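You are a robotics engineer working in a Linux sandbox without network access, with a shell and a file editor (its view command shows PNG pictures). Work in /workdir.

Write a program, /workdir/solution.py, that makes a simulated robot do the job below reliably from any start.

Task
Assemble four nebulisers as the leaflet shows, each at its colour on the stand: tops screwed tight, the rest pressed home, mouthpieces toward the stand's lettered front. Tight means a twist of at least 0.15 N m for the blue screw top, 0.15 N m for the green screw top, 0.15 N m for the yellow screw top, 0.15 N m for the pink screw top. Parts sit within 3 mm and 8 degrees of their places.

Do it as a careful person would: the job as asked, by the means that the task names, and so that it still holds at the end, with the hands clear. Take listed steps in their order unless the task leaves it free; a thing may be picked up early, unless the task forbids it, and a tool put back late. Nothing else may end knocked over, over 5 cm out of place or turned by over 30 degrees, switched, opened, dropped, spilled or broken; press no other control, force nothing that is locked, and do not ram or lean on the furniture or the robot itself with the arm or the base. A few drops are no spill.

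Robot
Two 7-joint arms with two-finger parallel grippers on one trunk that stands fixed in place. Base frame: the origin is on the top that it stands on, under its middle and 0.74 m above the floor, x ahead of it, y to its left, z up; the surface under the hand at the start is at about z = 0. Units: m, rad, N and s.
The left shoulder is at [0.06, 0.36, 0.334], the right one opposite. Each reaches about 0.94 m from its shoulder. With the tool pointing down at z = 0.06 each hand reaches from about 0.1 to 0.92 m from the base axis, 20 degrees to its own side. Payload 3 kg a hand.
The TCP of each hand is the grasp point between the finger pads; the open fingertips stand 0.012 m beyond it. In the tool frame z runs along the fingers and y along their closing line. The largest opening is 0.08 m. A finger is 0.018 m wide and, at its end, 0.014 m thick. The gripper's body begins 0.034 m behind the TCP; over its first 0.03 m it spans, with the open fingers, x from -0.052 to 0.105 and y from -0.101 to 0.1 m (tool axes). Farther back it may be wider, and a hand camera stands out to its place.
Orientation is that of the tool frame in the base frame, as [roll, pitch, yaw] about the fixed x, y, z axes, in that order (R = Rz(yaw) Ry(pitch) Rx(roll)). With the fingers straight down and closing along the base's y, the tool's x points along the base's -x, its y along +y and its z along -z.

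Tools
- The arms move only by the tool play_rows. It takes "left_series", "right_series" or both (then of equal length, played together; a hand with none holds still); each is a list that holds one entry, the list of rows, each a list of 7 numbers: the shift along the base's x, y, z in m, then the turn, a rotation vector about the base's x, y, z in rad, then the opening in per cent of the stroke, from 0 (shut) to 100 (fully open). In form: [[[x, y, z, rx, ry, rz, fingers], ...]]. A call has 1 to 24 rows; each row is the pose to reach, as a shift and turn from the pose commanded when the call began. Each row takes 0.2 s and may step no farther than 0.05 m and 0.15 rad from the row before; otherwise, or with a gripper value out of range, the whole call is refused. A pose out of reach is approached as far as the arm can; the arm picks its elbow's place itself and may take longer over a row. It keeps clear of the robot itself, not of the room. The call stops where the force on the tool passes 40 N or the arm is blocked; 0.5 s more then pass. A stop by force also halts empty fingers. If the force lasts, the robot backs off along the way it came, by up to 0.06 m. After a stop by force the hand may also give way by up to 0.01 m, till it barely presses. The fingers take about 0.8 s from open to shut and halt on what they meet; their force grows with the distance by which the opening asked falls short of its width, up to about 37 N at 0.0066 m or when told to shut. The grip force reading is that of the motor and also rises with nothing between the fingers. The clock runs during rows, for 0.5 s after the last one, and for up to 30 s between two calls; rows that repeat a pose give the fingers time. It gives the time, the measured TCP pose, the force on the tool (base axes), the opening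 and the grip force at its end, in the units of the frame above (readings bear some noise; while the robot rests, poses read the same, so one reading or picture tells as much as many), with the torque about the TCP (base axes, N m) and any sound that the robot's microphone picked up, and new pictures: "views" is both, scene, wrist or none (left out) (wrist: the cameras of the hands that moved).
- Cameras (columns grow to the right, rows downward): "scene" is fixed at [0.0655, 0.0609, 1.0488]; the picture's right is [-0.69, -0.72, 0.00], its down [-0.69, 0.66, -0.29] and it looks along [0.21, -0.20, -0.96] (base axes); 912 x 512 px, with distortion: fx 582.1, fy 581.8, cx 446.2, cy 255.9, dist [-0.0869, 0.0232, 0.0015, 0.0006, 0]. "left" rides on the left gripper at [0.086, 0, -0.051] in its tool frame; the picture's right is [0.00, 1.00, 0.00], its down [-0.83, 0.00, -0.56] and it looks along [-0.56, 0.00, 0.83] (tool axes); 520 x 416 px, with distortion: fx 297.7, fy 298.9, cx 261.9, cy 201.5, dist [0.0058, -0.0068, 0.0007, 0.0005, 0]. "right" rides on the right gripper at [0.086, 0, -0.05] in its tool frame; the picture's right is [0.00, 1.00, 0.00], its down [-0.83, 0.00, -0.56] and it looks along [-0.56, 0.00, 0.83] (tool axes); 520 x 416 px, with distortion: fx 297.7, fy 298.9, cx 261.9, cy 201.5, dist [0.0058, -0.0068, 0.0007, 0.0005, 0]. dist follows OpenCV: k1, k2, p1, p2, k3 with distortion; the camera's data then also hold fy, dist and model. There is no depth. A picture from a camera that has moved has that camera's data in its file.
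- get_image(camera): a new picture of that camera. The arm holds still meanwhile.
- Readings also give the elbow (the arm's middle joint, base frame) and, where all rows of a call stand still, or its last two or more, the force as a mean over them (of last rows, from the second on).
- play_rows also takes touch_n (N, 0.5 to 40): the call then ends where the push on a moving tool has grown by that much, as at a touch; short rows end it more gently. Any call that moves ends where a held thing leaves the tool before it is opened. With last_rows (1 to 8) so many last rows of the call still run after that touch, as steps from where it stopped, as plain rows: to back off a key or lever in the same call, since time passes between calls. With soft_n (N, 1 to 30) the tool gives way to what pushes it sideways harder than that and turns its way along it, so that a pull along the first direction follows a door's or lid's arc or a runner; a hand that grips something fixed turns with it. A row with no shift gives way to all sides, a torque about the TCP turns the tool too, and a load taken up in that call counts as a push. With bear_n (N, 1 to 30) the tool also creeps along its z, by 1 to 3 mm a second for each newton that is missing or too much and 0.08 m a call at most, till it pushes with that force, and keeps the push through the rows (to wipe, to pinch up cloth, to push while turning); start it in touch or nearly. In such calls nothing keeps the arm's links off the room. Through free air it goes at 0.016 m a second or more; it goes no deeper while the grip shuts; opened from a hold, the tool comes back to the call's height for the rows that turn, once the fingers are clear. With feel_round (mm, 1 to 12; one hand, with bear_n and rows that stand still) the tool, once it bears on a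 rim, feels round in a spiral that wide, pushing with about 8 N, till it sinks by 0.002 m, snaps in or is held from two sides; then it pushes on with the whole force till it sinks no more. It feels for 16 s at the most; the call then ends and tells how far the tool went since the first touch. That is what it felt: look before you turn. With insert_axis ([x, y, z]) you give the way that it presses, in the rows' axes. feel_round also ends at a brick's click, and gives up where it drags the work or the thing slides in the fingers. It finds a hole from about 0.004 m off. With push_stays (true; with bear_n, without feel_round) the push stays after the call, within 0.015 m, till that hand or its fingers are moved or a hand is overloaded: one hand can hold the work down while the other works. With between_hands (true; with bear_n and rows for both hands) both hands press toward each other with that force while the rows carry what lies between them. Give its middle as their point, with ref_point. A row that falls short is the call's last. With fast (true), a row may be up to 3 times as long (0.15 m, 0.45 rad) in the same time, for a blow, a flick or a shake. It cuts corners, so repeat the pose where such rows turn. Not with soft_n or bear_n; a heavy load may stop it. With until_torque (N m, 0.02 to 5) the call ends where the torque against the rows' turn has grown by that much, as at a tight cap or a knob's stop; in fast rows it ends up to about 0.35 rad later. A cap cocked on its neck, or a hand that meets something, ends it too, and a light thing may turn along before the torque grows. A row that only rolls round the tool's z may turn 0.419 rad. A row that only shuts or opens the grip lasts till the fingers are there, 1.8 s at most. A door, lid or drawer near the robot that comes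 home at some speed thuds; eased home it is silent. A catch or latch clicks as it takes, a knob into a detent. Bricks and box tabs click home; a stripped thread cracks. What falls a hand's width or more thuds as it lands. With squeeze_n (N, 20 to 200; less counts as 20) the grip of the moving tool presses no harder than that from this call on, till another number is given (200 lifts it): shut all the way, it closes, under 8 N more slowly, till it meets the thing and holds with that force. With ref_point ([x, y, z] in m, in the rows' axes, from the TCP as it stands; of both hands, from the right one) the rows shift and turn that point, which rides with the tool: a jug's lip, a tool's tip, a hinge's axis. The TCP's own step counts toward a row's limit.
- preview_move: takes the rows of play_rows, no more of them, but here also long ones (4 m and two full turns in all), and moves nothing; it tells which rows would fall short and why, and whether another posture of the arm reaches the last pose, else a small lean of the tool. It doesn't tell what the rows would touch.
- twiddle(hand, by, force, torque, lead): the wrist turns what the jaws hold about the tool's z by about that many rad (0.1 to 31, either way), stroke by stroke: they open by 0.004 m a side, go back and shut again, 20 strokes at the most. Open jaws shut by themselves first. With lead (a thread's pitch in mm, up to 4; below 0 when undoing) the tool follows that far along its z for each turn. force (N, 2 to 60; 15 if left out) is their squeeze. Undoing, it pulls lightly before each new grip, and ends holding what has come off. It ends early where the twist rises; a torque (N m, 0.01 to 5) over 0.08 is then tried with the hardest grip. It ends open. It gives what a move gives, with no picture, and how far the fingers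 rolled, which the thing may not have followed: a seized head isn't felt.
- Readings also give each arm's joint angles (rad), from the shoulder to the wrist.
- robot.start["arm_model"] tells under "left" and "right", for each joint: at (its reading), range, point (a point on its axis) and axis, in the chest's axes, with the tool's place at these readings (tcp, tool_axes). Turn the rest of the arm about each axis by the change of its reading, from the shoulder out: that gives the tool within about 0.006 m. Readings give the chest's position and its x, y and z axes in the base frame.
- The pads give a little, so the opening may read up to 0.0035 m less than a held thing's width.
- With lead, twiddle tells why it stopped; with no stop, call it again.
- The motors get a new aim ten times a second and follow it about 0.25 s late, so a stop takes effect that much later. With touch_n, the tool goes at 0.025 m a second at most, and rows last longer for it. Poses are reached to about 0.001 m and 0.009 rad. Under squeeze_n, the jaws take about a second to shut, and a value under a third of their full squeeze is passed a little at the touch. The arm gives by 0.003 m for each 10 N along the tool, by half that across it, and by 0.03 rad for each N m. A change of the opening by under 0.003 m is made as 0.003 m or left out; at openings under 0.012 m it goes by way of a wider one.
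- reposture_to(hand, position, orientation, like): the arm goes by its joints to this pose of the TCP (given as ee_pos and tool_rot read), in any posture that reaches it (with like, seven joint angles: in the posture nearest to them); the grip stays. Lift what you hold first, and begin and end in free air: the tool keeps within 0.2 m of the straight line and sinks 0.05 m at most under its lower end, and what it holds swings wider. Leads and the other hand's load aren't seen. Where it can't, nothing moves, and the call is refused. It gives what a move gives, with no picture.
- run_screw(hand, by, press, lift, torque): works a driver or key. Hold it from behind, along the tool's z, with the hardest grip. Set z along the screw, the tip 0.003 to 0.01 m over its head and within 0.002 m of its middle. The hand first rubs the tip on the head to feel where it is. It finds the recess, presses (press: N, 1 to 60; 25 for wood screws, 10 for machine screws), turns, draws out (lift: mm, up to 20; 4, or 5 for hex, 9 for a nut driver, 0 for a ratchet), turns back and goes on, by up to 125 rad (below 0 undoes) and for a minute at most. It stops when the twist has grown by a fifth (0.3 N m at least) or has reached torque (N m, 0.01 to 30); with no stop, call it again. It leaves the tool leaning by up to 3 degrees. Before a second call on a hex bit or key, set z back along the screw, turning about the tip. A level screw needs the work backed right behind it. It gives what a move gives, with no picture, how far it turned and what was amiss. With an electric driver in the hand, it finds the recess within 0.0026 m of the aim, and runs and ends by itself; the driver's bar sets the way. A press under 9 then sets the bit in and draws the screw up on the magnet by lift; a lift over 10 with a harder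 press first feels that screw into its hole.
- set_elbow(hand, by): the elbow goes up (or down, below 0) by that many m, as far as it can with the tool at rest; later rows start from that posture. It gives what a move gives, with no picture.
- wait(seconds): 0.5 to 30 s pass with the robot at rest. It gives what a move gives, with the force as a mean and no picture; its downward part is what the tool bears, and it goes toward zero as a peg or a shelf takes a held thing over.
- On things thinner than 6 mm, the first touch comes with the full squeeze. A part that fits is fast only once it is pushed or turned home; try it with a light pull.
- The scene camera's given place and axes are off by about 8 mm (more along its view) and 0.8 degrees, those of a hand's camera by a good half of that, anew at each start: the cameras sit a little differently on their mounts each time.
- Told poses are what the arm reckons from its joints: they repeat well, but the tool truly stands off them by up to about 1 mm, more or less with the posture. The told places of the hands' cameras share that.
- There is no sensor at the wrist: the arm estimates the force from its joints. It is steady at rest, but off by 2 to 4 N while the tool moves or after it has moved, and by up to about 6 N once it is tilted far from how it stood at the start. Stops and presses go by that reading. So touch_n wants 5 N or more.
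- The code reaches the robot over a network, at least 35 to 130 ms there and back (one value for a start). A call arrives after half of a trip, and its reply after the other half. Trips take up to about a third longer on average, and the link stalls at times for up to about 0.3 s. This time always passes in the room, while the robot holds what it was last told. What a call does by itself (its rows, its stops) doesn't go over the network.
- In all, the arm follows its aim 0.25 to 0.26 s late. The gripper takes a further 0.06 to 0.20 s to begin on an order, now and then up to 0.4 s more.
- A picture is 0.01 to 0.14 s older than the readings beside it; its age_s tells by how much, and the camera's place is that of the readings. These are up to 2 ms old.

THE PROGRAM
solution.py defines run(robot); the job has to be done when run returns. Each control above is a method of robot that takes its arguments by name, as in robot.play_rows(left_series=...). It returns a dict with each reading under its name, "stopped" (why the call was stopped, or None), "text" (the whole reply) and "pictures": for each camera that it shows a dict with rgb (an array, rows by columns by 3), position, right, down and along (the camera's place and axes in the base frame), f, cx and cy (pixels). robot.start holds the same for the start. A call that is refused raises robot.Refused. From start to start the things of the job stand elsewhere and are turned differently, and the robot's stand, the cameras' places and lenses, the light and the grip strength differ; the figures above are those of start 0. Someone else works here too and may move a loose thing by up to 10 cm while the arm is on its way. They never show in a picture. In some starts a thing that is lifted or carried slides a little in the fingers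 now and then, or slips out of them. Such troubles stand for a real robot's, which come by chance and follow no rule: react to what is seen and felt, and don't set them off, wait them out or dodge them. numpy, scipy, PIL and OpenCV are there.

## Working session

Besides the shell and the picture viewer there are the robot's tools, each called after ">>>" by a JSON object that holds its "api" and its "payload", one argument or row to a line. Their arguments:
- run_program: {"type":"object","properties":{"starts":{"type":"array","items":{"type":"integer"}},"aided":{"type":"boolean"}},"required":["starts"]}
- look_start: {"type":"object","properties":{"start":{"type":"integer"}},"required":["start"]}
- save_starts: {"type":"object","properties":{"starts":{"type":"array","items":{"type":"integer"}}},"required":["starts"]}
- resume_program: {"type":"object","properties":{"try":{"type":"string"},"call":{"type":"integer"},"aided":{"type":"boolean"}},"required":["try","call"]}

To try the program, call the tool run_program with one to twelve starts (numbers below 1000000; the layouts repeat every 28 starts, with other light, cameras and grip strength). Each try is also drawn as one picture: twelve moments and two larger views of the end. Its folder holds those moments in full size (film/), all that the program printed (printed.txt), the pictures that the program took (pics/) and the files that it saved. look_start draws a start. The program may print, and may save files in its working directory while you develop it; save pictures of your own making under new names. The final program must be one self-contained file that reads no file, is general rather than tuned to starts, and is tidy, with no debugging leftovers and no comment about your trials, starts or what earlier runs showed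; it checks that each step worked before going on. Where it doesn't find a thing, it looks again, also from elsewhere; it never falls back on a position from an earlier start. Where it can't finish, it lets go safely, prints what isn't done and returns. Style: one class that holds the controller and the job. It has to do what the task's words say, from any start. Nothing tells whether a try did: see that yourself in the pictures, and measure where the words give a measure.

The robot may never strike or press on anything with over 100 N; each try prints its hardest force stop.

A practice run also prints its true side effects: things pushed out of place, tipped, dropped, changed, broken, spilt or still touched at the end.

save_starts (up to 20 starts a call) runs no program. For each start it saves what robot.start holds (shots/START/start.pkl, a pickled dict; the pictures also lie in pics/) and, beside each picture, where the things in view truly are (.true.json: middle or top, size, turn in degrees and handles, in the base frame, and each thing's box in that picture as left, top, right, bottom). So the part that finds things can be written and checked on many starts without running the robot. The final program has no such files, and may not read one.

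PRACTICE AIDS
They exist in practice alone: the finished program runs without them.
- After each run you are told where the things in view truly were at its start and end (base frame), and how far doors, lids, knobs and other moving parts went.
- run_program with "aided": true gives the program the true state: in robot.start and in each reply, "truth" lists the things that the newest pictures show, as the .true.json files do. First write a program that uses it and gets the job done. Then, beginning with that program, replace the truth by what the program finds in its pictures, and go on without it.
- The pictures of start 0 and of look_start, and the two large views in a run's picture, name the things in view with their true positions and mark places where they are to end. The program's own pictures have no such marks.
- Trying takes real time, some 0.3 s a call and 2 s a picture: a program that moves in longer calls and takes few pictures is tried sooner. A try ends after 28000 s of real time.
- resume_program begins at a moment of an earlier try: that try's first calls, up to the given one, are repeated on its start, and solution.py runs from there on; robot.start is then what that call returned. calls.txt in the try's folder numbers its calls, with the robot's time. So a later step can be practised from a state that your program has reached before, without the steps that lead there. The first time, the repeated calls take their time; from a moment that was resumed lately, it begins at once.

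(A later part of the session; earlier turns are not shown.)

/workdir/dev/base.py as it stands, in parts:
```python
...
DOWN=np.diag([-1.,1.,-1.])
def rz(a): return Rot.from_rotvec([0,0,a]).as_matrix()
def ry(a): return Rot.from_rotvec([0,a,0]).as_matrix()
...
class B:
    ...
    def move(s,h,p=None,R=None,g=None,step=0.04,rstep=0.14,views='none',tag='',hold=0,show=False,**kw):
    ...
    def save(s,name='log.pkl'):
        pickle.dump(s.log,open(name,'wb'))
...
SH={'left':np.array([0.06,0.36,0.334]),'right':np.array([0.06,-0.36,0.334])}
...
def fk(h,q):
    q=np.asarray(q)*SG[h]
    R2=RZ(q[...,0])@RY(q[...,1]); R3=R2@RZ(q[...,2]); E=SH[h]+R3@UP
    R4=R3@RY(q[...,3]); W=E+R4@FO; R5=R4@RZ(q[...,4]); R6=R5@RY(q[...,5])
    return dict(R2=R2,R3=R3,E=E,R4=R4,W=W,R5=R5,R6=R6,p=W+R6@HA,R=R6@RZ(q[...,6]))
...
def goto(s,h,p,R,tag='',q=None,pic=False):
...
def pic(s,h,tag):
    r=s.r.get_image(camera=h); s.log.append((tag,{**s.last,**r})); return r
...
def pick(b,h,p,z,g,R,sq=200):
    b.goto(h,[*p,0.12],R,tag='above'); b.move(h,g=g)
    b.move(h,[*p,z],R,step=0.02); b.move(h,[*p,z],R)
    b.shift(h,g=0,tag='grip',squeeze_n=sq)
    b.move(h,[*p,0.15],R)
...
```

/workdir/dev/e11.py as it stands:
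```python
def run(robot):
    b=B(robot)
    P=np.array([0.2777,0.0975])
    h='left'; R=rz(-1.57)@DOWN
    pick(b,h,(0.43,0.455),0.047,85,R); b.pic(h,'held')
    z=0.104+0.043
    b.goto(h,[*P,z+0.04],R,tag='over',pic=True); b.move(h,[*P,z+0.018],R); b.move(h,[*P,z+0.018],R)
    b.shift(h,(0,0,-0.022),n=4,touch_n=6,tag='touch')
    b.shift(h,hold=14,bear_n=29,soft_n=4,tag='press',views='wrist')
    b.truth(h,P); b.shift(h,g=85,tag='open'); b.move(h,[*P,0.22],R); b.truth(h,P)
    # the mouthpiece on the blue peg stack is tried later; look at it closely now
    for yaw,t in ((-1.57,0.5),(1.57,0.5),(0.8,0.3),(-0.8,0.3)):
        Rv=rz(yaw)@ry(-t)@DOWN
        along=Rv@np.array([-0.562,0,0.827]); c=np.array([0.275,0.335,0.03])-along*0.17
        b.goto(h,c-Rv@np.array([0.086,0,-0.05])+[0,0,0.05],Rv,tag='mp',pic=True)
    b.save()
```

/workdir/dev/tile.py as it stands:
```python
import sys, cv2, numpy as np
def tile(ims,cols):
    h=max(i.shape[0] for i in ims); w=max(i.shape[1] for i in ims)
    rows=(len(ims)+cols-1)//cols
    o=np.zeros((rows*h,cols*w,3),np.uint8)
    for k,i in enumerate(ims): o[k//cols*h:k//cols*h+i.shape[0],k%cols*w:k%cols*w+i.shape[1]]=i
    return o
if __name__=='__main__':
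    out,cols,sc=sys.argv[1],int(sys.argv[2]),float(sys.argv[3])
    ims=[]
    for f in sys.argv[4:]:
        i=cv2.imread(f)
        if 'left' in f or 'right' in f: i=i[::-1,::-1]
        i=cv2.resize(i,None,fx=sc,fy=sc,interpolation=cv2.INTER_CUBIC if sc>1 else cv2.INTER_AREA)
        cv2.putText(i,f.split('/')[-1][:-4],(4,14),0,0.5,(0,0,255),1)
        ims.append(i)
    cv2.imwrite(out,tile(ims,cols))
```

```bash
cd /workdir && python - <<'EOF'
s=open('dev/e11.py').read()
s=s[:s.index("    # the mouth")]+'''    b.move(h,[*P,0.26],R)
    for yaw,t in ((-1.57,0.3),(1.57,0.3),(-1.0,0.0),(2.2,0.0)):
        Rv=rz(yaw)@ry(-t)@DOWN
        along=Rv@np.array([-0.562,0,0.827]); c=np.array([0.275,0.335,0.03])-along*0.17
        p=c-Rv@np.array([0.086,0,-0.05])
        b.goto(h,[*p[:2],0.25],Rv,tag='mp'); b.move(h,[*p[:2],0.11],Rv); b.pic(h,'mp'); b.move(h,[*p[:2],0.25],Rv)
    b.save()
'''
s=s.replace("    pick(b,h,(0.43","    b.goto(h,[0.43,0.455,0.2],R)\n    pick(b,h,(0.43").replace("    z=0.104+0.043\n","    z=0.104+0.043; b.move(h,[0.43,0.455,0.22],R); b.goto(h,[*P,0.22],R)\n")
open('dev/e11.py','w').write(s)
EOF
cat dev/base.py dev/e11.py > solution.py
```

```text
(no output)
```

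>>> {"api": "resume_program", "payload": {
  "try": "015_start1",
  "call": 178,
  "aided": true
}}

```text
start 1: the program ran to its end; ended at 320 s after 36 calls; force stops 1, the hardest at 44 N; side effects: none; picture: runs/017_start1/film.png
truly, at the start (base frame, m): nebuliser stand middle [0.277, 0.06, 0.017], turned -88.0 degrees; jet cone middle [0.193, -0.297, 0.019], turned -142.0 degrees; jet cone middle [0.28, 0.455, 0.023], turned -90.0 degrees; jet cone middle [0.355, -0.355, 0.023], turned -90.0 degrees; jet cone middle [0.355, 0.335, 0.023], turned -90.0 degrees; blue nebuliser cup middle [0.355, 0.395, 0.025], turned -90.0 degrees; blue screw top middle [0.43, 0.395, 0.024], turned -90.0 degrees; blue valve chamber middle [0.43, -0.175, 0.024], turned -90.0 degrees; blue mouthpiece middle [0.273, 0.335, 0.03], turned -90.0 degrees; green nebuliser cup middle [0.355, -0.235, 0.025], turned -90.0 degrees; green screw top middle [0.43, -0.295, 0.024], turned -90.0 degrees; green valve chamber middle [0.355, 0.275, 0.024], turned -90.0 degrees; green mouthpiece middle [0.268, -0.174, 0.017], turned 43.0 degrees; yellow nebuliser cup middle [0.43, 0.335, 0.025], turned -90.0 degrees; yellow screw top middle [0.28, 0.395, 0.024], turned -90.0 degrees; yellow valve chamber middle [0.355, -0.175, 0.024], turned -90.0 degrees
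truly, at the end (base frame, m): nebuliser stand middle [0.276, 0.06, 0.017], turned -87.0 degrees; jet cone middle [0.193, -0.297, 0.019], turned -142.0 degrees; jet cone middle [0.28, 0.455, 0.023], turned -90.0 degrees; jet cone middle [0.355, 0.335, 0.023], turned -90.0 degrees; blue nebuliser cup middle [0.355, 0.395, 0.025], turned -90.0 degrees; blue screw top middle [0.43, 0.395, 0.024], turned -90.0 degrees; blue valve chamber middle [0.43, -0.175, 0.024], turned -90.0 degrees; blue mouthpiece middle [0.273, 0.335, 0.03], turned -90.0 degrees; green nebuliser cup middle [0.276, 0.098, 0.043], turned -112.0 degrees; green screw top middle [0.276, 0.098, 0.072], turned -125.0 degrees; green valve chamber middle [0.276, 0.098, 0.097], turned -89.0 degrees; green mouthpiece middle [0.268, -0.174, 0.017], turned 43.0 degrees; yellow nebuliser cup middle [0.43, 0.335, 0.025], turned -90.0 degrees; yellow screw top middle [0.28, 0.395, 0.024], turned -90.0 degrees; yellow valve chamber middle [0.355, -0.175, 0.024], turned -90.0 degrees; yellow infant mask middle [0.43, -0.355, 0.027], turned -90.0 degrees
035]
    TRUE green nebuliser cup [0.276, 0.098, 0.043] -112.0 0 [0.022, 0.063]
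    TRUE green screw top [0.276, 0.098, 0.072] -125.0 0 [0.052, 0.092]
    TRUE green valve chamber [0.276, 0.098, 0.097] -89.0 0 [0.078, 0.117]
  open t 302.8 [276.3  98.1 144.5] F [-1.5, -3.0, -1.2] T [0.3, -0.08, 0.13] w 0.068 0.0 {'stops so far': '1, the hardest at 44 N'}
 left t 303.7 err [ -2.5   3.3 -10.7] [ 0.004   0.0126 -0.0026] F [-2.2, -2.9, -1.8] w 0.068 q [0.351, -0.517, 0.592, 2.861, 0.415, 0.777, -1.0]
    TRUE nebuliser stand [0.276, 0.06, 0.017] -87.0 0 [0.0, 0.035]
    TRUE green nebuliser cup [0.276, 0.098, 0.043] -112.0 0 [0.022, 0.063]
    TRUE green screw top [0.276, 0.098, 0.072] -125.0 0 [0.052, 0.092]
    TRUE green valve chamber [0.276, 0.098, 0.097] -89.0 0 [0.078, 0.117]
 left t 304.8 err [ 0.4 -0.1 -0.1] [ 0.001  -0.0016  0.0064] F [-1.1, -1.7, -0.9] w 0.068 q [0.363, -0.632, 0.541, 2.796, 0.384, 0.942, -0.983]
mp REFUSED it found no way there; nothing moved [-1.03 -1.36  0.75  3.04  0.91  1.68 -2.53]
 left t 307.0 err [   2.6 -154.6   85.1] [ 0.175   0.0034 -0.0033] F [-1.2, -2.0, 0.1] w 0.068 q [-0.506, -1.719, 1.26, 3.032, 1.396, 1.803, -1.948]
 left t 307.8 err [   3.8 -150.3  -53.1] [ 0.166   0.0036 -0.0014] F [-2.5, -3.8, -1.1] w 0.068 q [-0.529, -1.723, 1.248, 3.033, 1.391, 1.813, -1.969]
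mp left dt 5.3 err [0.  0.2 0.1] [-0.      0.0006  0.0048] q [-0.34 -1.39  0.96  3.02  0.65  1.4   1.37] dq [-0.01 -0.01  0.01 -0.    0.    0.01 -0.  ]
 left t 314.0 err [ 1.1 -1.  92.8] [0.004  0.0015 0.0011] F [-0.8, -3.3, -0.4] w 0.068 q [-0.475, -1.717, 1.333, 3.032, 1.068, 1.63, 1.171]
 left t 315.1 err [-0.5  0.2 -0.6] [-0.003   0.0015  0.0001] F [-0.1, -1.8, -0.8] w 0.068 q [-0.497, -1.641, 1.1, 2.991, 0.838, 1.6, 1.183]
mp no ik
 left t 316.2 err [  5.7 -39.3 125. ] [ 0.105  -0.3441  2.2758] F [-1.1, -1.5, -0.1] w 0.068 q [-0.483, -1.723, 1.176, 3.033, 0.944, 1.618, 0.883]
 left t 317.0 err [  6.5 -39.5 -13.9] [ 0.1096 -0.3258  2.2096] F [-0.1, -3.2, -0.9] w 0.068 q [-0.494, -1.723, 1.169, 3.032, 0.948, 1.621, 0.806]
mp left dt 1.8 err [-0.1 -0.3  0. ] [0.0007 0.0025 0.0026] q [-0.74 -1.6   0.94  3.04  0.94  1.66  1.55] dq [-0.03 -0.03  0.02 -0.01  0.02  0.03 -0.02]
 left t 319.5 err [ -0.   -0.2 138.9] [ 0.0021  0.0022 -0.0014] F [-1.9, -3.1, -0.4] w 0.068 q [-0.777, -1.653, 0.967, 3.03, 0.974, 1.716, 1.515]
 left t 320.4 err [ 0.1 -0.4  0. ] [ 0.0007  0.0025 -0.0014] F [-1.0, -2.9, -0.5] w 0.068 q [-0.78, -1.651, 0.962, 3.028, 0.97, 1.717, 1.513]
```

```bash
cd /workdir; cut -c1-250 runs/017_start1/printed.txt | grep -v '^ left\|^ right' | tail -40;  python dev/tile.py dev/a.png 3 1.0 $(ls runs/017_start1/pics/*left.png | tail -9)
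```

```text
above left dt 1.2 err [-0.2  0.1 -0.6] [-0.002  -0.0004  0.0014] q [-0.06 -0.03 -0.19  2.79 -0.01  0.38 -1.81] dq [-0.04  0.    0.04  0.    0.01 -0.   -0.01]
  grip t 289.3 [429.6 454.6  46.7] F [-1.5, -3.1, 0.7] T [0.44, -0.26, 0.13] w 0.0509 41.2 {'stops so far': '1, the hardest at 44 N'}
over left dt 1.0 err [-0.2  0.5 -0.2] [0.001  0.0016 0.0024] q [ 0.3  -0.45  0.67  2.87  0.45  0.68 -1.01] dq [ 0.02  0.01 -0.03  0.   -0.02 -0.    0.02]
  touch t 297.3 [277.7  97.3 158.5] F [-0.3, -3.3, -1.4] T [0.31, 0.01, 0.12] w 0.0509 40.9 {'stopped': "stopped in row 3 (left hand): the force on the tool changed by as much as was asked; the commanded pose now lies on the row's line, as far along 
  press t 300.9 [276.3  98.1 144.5] F [-3.8, 1.0, 31.4] T [0.35, 0.05, -0.1] w 0.0509 41.1 {'stops so far': '1, the hardest at 44 N'}
    TRUE nebuliser stand [0.276, 0.06, 0.017] -87.0 0 [0.0, 0.035]
    TRUE green nebuliser cup [0.276, 0.098, 0.043] -112.0 0 [0.022, 0.063]
    TRUE green screw top [0.276, 0.098, 0.072] -125.0 0 [0.052, 0.092]
    TRUE green valve chamber [0.276, 0.098, 0.097] -89.0 0 [0.078, 0.117]
  open t 302.8 [276.3  98.1 144.5] F [-1.5, -3.0, -1.2] T [0.3, -0.08, 0.13] w 0.068 0.0 {'stops so far': '1, the hardest at 44 N'}
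    TRUE nebuliser stand [0.276, 0.06, 0.017] -87.0 0 [0.0, 0.035]
    TRUE green nebuliser cup [0.276, 0.098, 0.043] -112.0 0 [0.022, 0.063]
    TRUE green screw top [0.276, 0.098, 0.072] -125.0 0 [0.052, 0.092]
    TRUE green valve chamber [0.276, 0.098, 0.097] -89.0 0 [0.078, 0.117]
mp REFUSED it found no way there; nothing moved [-1.03 -1.36  0.75  3.04  0.91  1.68 -2.53]
mp left dt 5.3 err [0.  0.2 0.1] [-0.      0.0006  0.0048] q [-0.34 -1.39  0.96  3.02  0.65  1.4   1.37] dq [-0.01 -0.01  0.01 -0.    0.    0.01 -0.  ]
mp no ik
mp left dt 1.8 err [-0.1 -0.3  0. ] [0.0007 0.0025 0.0026] q [-0.74 -1.6   0.94  3.04  0.94  1.66  1.55] dq [-0.03 -0.03  0.02 -0.01  0.02  0.03 -0.02]
```

View /workdir/dev/a.png

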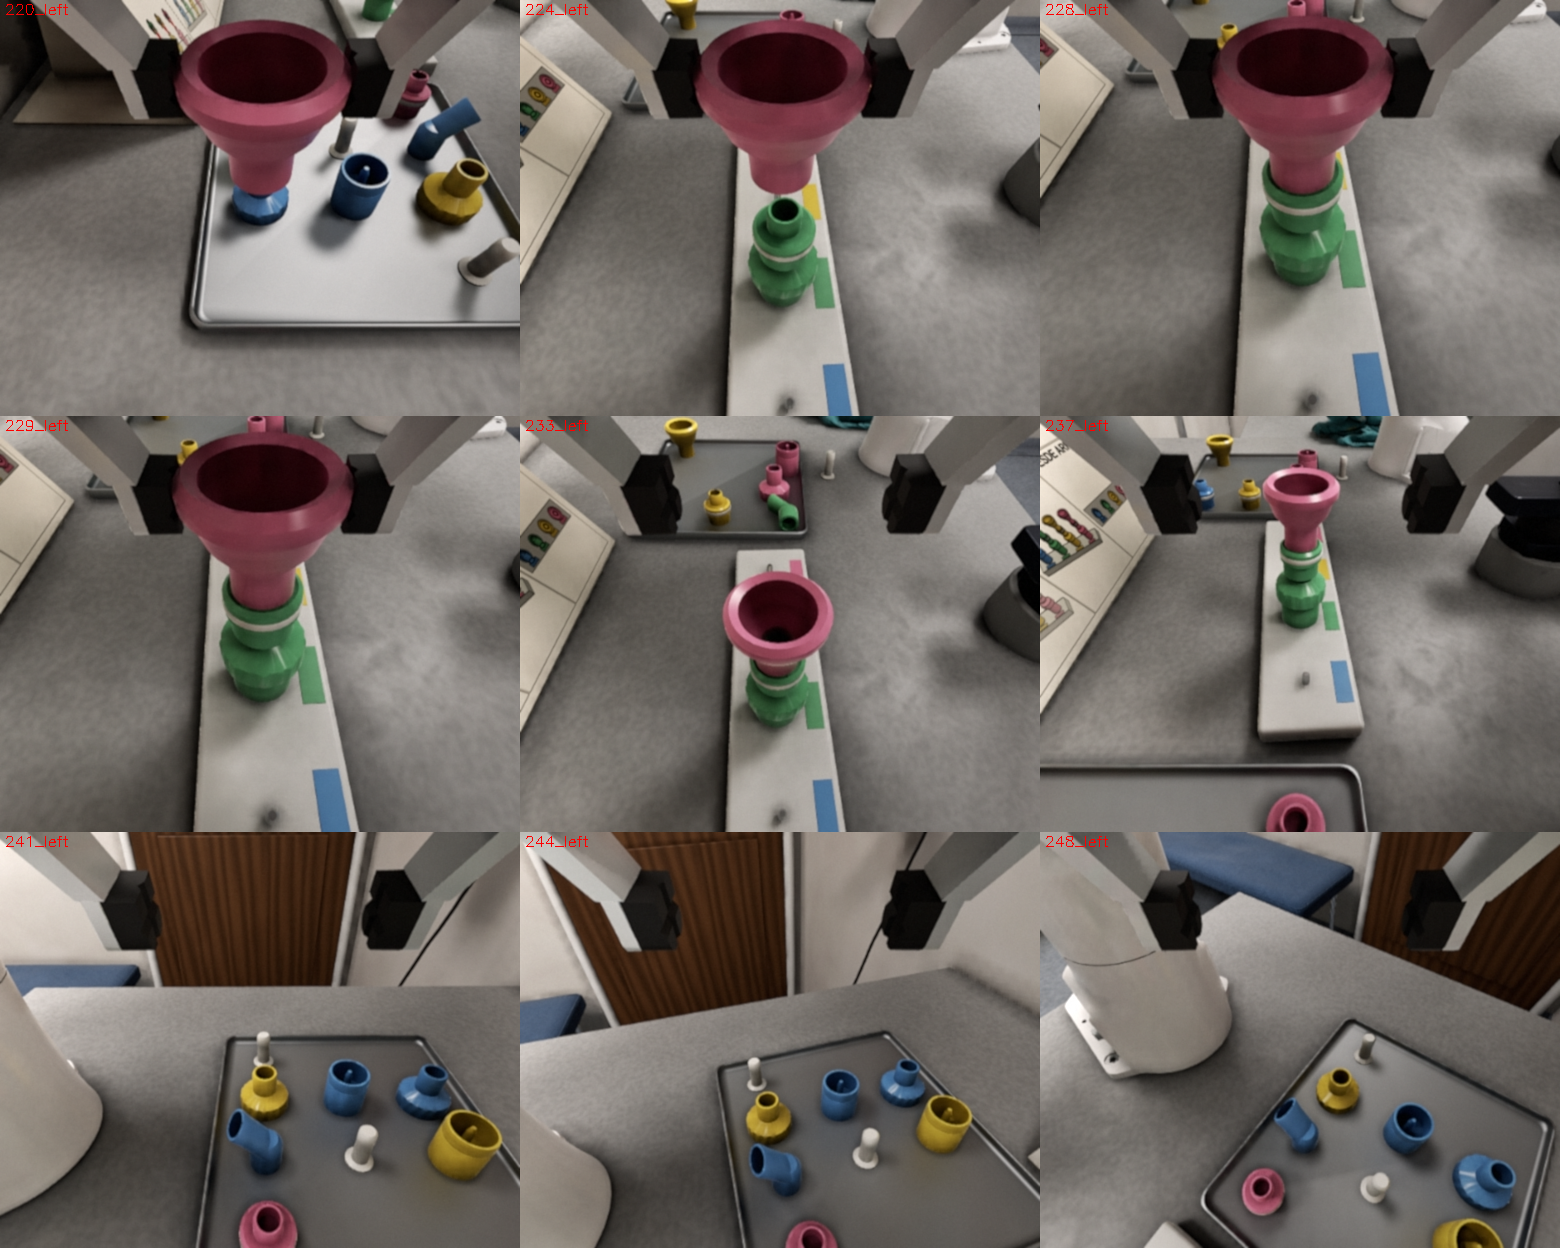

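```bash
cd /workdir && python - <<'EOF'
import json,glob,pickle
seen={}
for S in range(28):
    for f in glob.glob(f'shots/{S}/pics/*.true.json'):
        d=json.load(open(f))
        if isinstance(d,dict): d=d.get('things',d)
        for t in d:
            if 'nebuliser cup' in t['name'] or any(k in t['name'] for k in('cone','screw','valve','mouth','mask')): continue
            seen.setdefault(t['name'],{})[S]=t
for n,v in seen.items():
    print(n,len(v))
    if 'stand' in n: continue
    for S,t in sorted(v.items())[:30]: print('   ',S,t['centre'],t['size'],t['yaw'])
EOF
```

```text
nebuliser stand 28
```

```bash
cd /workdir && python - <<'EOF'
import pickle,numpy as np,sys
sys.path.insert(0,'dev')
from base import *
for S in range(0,28,3):
    s=pickle.load(open(f'shots/{S}/start.pkl','rb'))
    print(S,[np.round((fk(h,s[h+'_joint angles'])['p']-s[h+'_ee_pos'])*1000,1) for h in SH],s['chest position'],[s['arm_model'][h]['joints'][1]['point'] if 'joints' in s['arm_model'][h] else '' for h in SH])
print(s['arm_model']['left'])
print({k:v for k,v in s['pictures']['left'].items() if k!='rgb'})
EOF
cat dev/ba0.py | head -70
```

```text
0 [array([0.1, 0.2, 0.7]), array([0.2, 0.1, 0.2])] [-0.0001, 0.0001, 0.3339] ['', '']
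3 [array([-0.2, -0.4, -0.3]), array([-0.4,  0.2, -0.6])] [0.0003, -0.0, 0.3339] ['', '']
6 [array([ 0.1,  0.2, -0.4]), array([-0.1,  0. ,  0.3])] [0.0, 0.0001, 0.334] ['', '']
9 [array([ 0.4, -0.1,  0.1]), array([ 0.5, -0.8,  0.1])] [-0.0001, 0.0, 0.334] ['', '']
12 [array([0.1, 0.5, 0.5]), array([0.4, 0.1, 0.3])] [-0.0001, -0.0002, 0.3338] ['', '']
15 [array([-0.2,  0.1, -0.4]), array([-0.6,  0.5, -0.5])] [-0.0001, 0.0002, 0.3339] ['', '']
18 [array([ 0.2, -0.5,  0.2]), array([ 0.2, -0. ,  0.2])] [-0.0, -0.0, 0.3341] ['', '']
21 [array([ 0.2, -0.5, -0.3]), array([-0.1,  0.8, -0.1])] [-0.0, -0.0001, 0.334] ['', '']
24 [array([ 0. , -0.2,  0.2]), array([ 0.1, -0.4, -0.9])] [0.0001, -0.0001, 0.3338] ['', '']
27 [array([-0.2, -0.2, -0.5]), array([-0.9,  1. ,  0.2])] [0.0001, -0.0001, 0.334] ['', '']
{'at': [-0.28013, -0.27471, 0.03403, 2.49879, 0.01152, 0.91769, -0.25464], 'range': [[-2.86234, 2.86234], [-1.72788, 1.72788], [-2.86234, 2.86234], [0.10472, 3.03687], [-2.86234, 2.86234], [-0.57596, 3.12414], [-3.64774, 2.07694]], 'point': [[0.06, 0.36, 0.0], [0.06, 0.36, 0.0], [-0.0224, 0.3363, 0.3042], [0.0547, 0.3556, 0.3266], [0.3985, 0.444, 0.1586], [0.3985, 0.444, 0.1586], [0.4837, 0.4661, 0.0516]], 'axis': [[0.0, 0.0, -1.0], [-0.2765, 0.961, 0.0], [0.2607, 0.075, -0.9625], [-0.2449, 0.9695, 0.0092], [-0.7685, -0.1999, 0.6079], [-0.2517, 0.9678, 0.0], [0.0003, 0.0001, 1.0]], 'slides': [False, False, False, False, False, False, False], 'tcp': [0.4836, 0.4661, -0.0484], 'tool_axes': [[-1.0, 0.0002, 0.0003], [0.0002, 1.0, -0.0001], [-0.0003, -0.0001, -1.0]]}
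{'position': array([0.3955, 0.4669, 0.3379]), 'right': array([-3.e-04,  1.e+00, -4.e-04]), 'down': array([8.274e-01, 4.000e-04, 5.615e-01]), 'along': array([ 5.615e-01, -2.000e-04, -8.274e-01]), 'f': 297.7, 'cx': 261.9, 'cy': 201.5, 'fy': 298.9, 'dist': array([ 0.0058, -0.0068,  0.0007,  0.0005,  0.    ]), 'model': 'radial', 'age_s': 0.017}
exec(open('dev/base.py').read())
import cv2
from scipy.optimize import least_squares
from scipy.ndimage import map_coordinates
np.set_printoptions(precision=3,suppress=True,linewidth=200)
L=pickle.load(open('runs/006_start1/log.pkl','rb'))
def camR(p): 
    M=np.stack([p['right'],p['down'],p['along']],1); u,_,v=np.linalg.svd(M); return u@v
def proj(p,C,R,X,k=(0,0,0)):
    d=(X-C)@R; x=d[...,0]/d[...,2]; y=d[...,1]/d[...,2]; k1,k2,p1,p2,_=p['dist']; r=x*x+y*y; g=1+k1*r+k2*r*r
    xd=x*g+2*p1*x*y+p2*(r+2*x*x); yd=y*g+p1*(r+2*y*y)+2*p2*x*y
    return np.stack([p['f']*(1+k[0])*xd+p['cx']+k[1],p['fy']*(1+k[0])*yd+p['cy']+k[2]],-1)
def model(x):
    sx,sy,sz,yaw,sp,w,hh=x[:7]
    t=np.linspace(-0.8,0.8,9); t2=np.linspace(-0.55,0.55,3)
    P=[];N=[]
    for i in range(4):
        c=np.array([(i-1.5)*sp,-0.03])
        for s in(1,-1):
            P+= [c+[a*w/2,s*hh/2] for a in t]; N+=[[1,0]]*9
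            P+= [c+[s*w/2,a*hh/2] for a in t2]; N+=[[0,1]]*3
    P=np.array(P);N=np.array(N,float); R2=rz(yaw)[:2,:2]
    return np.c_[P@R2.T+[sx,sy],np.full(len(P),sz)],np.c_[N@R2.T,np.zeros(len(P))]
def cam(p,x):
    R=camR(p); return p['position']+R@x[7:10],R@Rot.from_rotvec(x[10:13]).as_matrix()
for h in('right','left'):
  for free in (0,1):
    V=[r['pictures'][h] for t,r in L if t=='cal' and h in r.get('pictures',{})]
    x=np.r_[0.277,0.06,0.02,np.radians(-88),0.075,0.04,0.014,np.zeros(6),0,0,0,0]
    for it,rng in enumerate((12,8,5,3,3,3)):
        obs=[]
        for p in V:
            im=p['rgb'].astype(np.float32); ch=(im.max(2)-im.min(2))
            C,R=cam(p,x); X,T=model(x); uv=proj(p,C,R,X,x[14:17]); t=proj(p,C,R,X+T*1e-4,x[14:17])-uv; t/=np.linalg.norm(t,axis=1)[:,None]; n=t[:,::-1]*[1,-1]
            cen=np.repeat(uv.reshape(4,-1,2).mean(1),24,0); n*=np.sign(((uv-cen)*n).sum(1))[:,None]
            s=np.arange(-rng,rng+.01,0.25); S=uv[:,None]+n[:,None]*s[:,None]
            v=map_coordinates(cv2.GaussianBlur(ch,(0,0),0.7),[S[...,1],S[...,0]],order=1,cval=np.nan)
            g=v[:,:-4]-v[:,4:]; ok=np.isfinite(g).all(1); g=np.nan_to_num(g); 
            w=np.maximum(0,g-0.5*g.max(1)[:,None]); d=(w*s[2:-2]).sum(1)/(w.sum(1)+1e-9); ok&=(g.max(1)>6)&(uv[:,1]<310)
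            obs.append((ok,uv+n*d[:,None],n))
        def res(x,split=False):
            X,T=model(x); o=[]
            for p,(ok,e,n) in zip(V,obs):
                C,R=cam(p,x); o.append((((proj(p,C,R,X,x[14:17])-e)*n).sum(1)+x[13])[ok])
            if split: return o
            return np.r_[np.concatenate(o),x[14:17]*(0.01 if free else 1e4),(x[4]-0.075)*1e5*(it<2 or free),(x[5:7]-[0.04,0.014])*1e5*(it<2),x[13]*100*(it<2)]
        x=least_squares(res,x,loss='soft_l1',f_scale=0.3,x_scale='jac').x
    print(h,'stand',x[:3]*1000,np.degrees(x[3]),x[4:7]*1000,'cam',x[7:10]*1000,np.degrees(x[10:13]),'bias',x[13],'intr',x[14:17])
    print('  rms',np.array([np.sqrt(np.mean(o**2)) for o in res(x,True)]))
    if free: pickle.dump(x,open(f'dev/cal_{h}.pkl','wb'))
    # per view stand position
    for p,(ok,e,n) in zip(V,obs):
        def r1(d):
            y=x.copy(); y[:3]+=d; X,T=model(y); C,R=cam(p,y); return (((proj(p,C,R,X,x[14:17])-e)*n).sum(1)+x[13])[ok]
        o=least_squares(r1,np.zeros(3),loss='soft_l1',f_scale=0.3,x_scale='jac')
        if not free: print('    ',o.x*1000,np.sqrt(np.mean(o.fun**2)).round(3))
import sys; sys.path.insert(0,'dev')
from tile import tile
x=pickle.load(open('dev/cal_right.pkl','rb'))
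V=[r['pictures']['right'] for t,r in L if t=='cal' and 'right' in r.get('pictures',{})]
o=[]
for p in [V[i] for i in (0,1,3,5,7,9)]:
  for z in(0,0.0125):
    a,b=np.meshgrid(np.arange(-0.015,0.015,1e-4),np.arange(0.015,-0.015,-1e-4))
    X=np.stack([a+0.0375,b,a*0+z],-1)@rz(x[3]).T+x[:3]
    C,R=cam(p,x); uv=proj(p,C,R,X,x[14:17]).astype(np.float32)
    im=cv2.remap(np.ascontiguousarray(p['rgb'][:,:,::-1]),uv[...,0],uv[...,1],cv2.INTER_CUBIC)
    cv2.circle(im,(150,150),30,(0,0,255)); o.append(im)
cv2.imwrite('dev/a.png',tile(o[::2]+o[1::2],6))
p=V[1]; a,b=np.meshgrid(np.arange(-0.17,0.17,2e-4),np.arange(0.06,-0.06,-2e-4)); X=np.stack([a,b,a*0],-1)@rz(x[3]).T+x[:3]
```

```bash
cd /workdir && ls runs/011_start1/pics | grep png; python dev/tile.py dev/a.png 3 0.9 $(ls runs/011_start1/pics/*left.png | tail -6)
```

```text
000_left.png
000_right.png
000_scene.png
005_left.png
007_left.png
010_left.png
012_left.png
016_left.png
```

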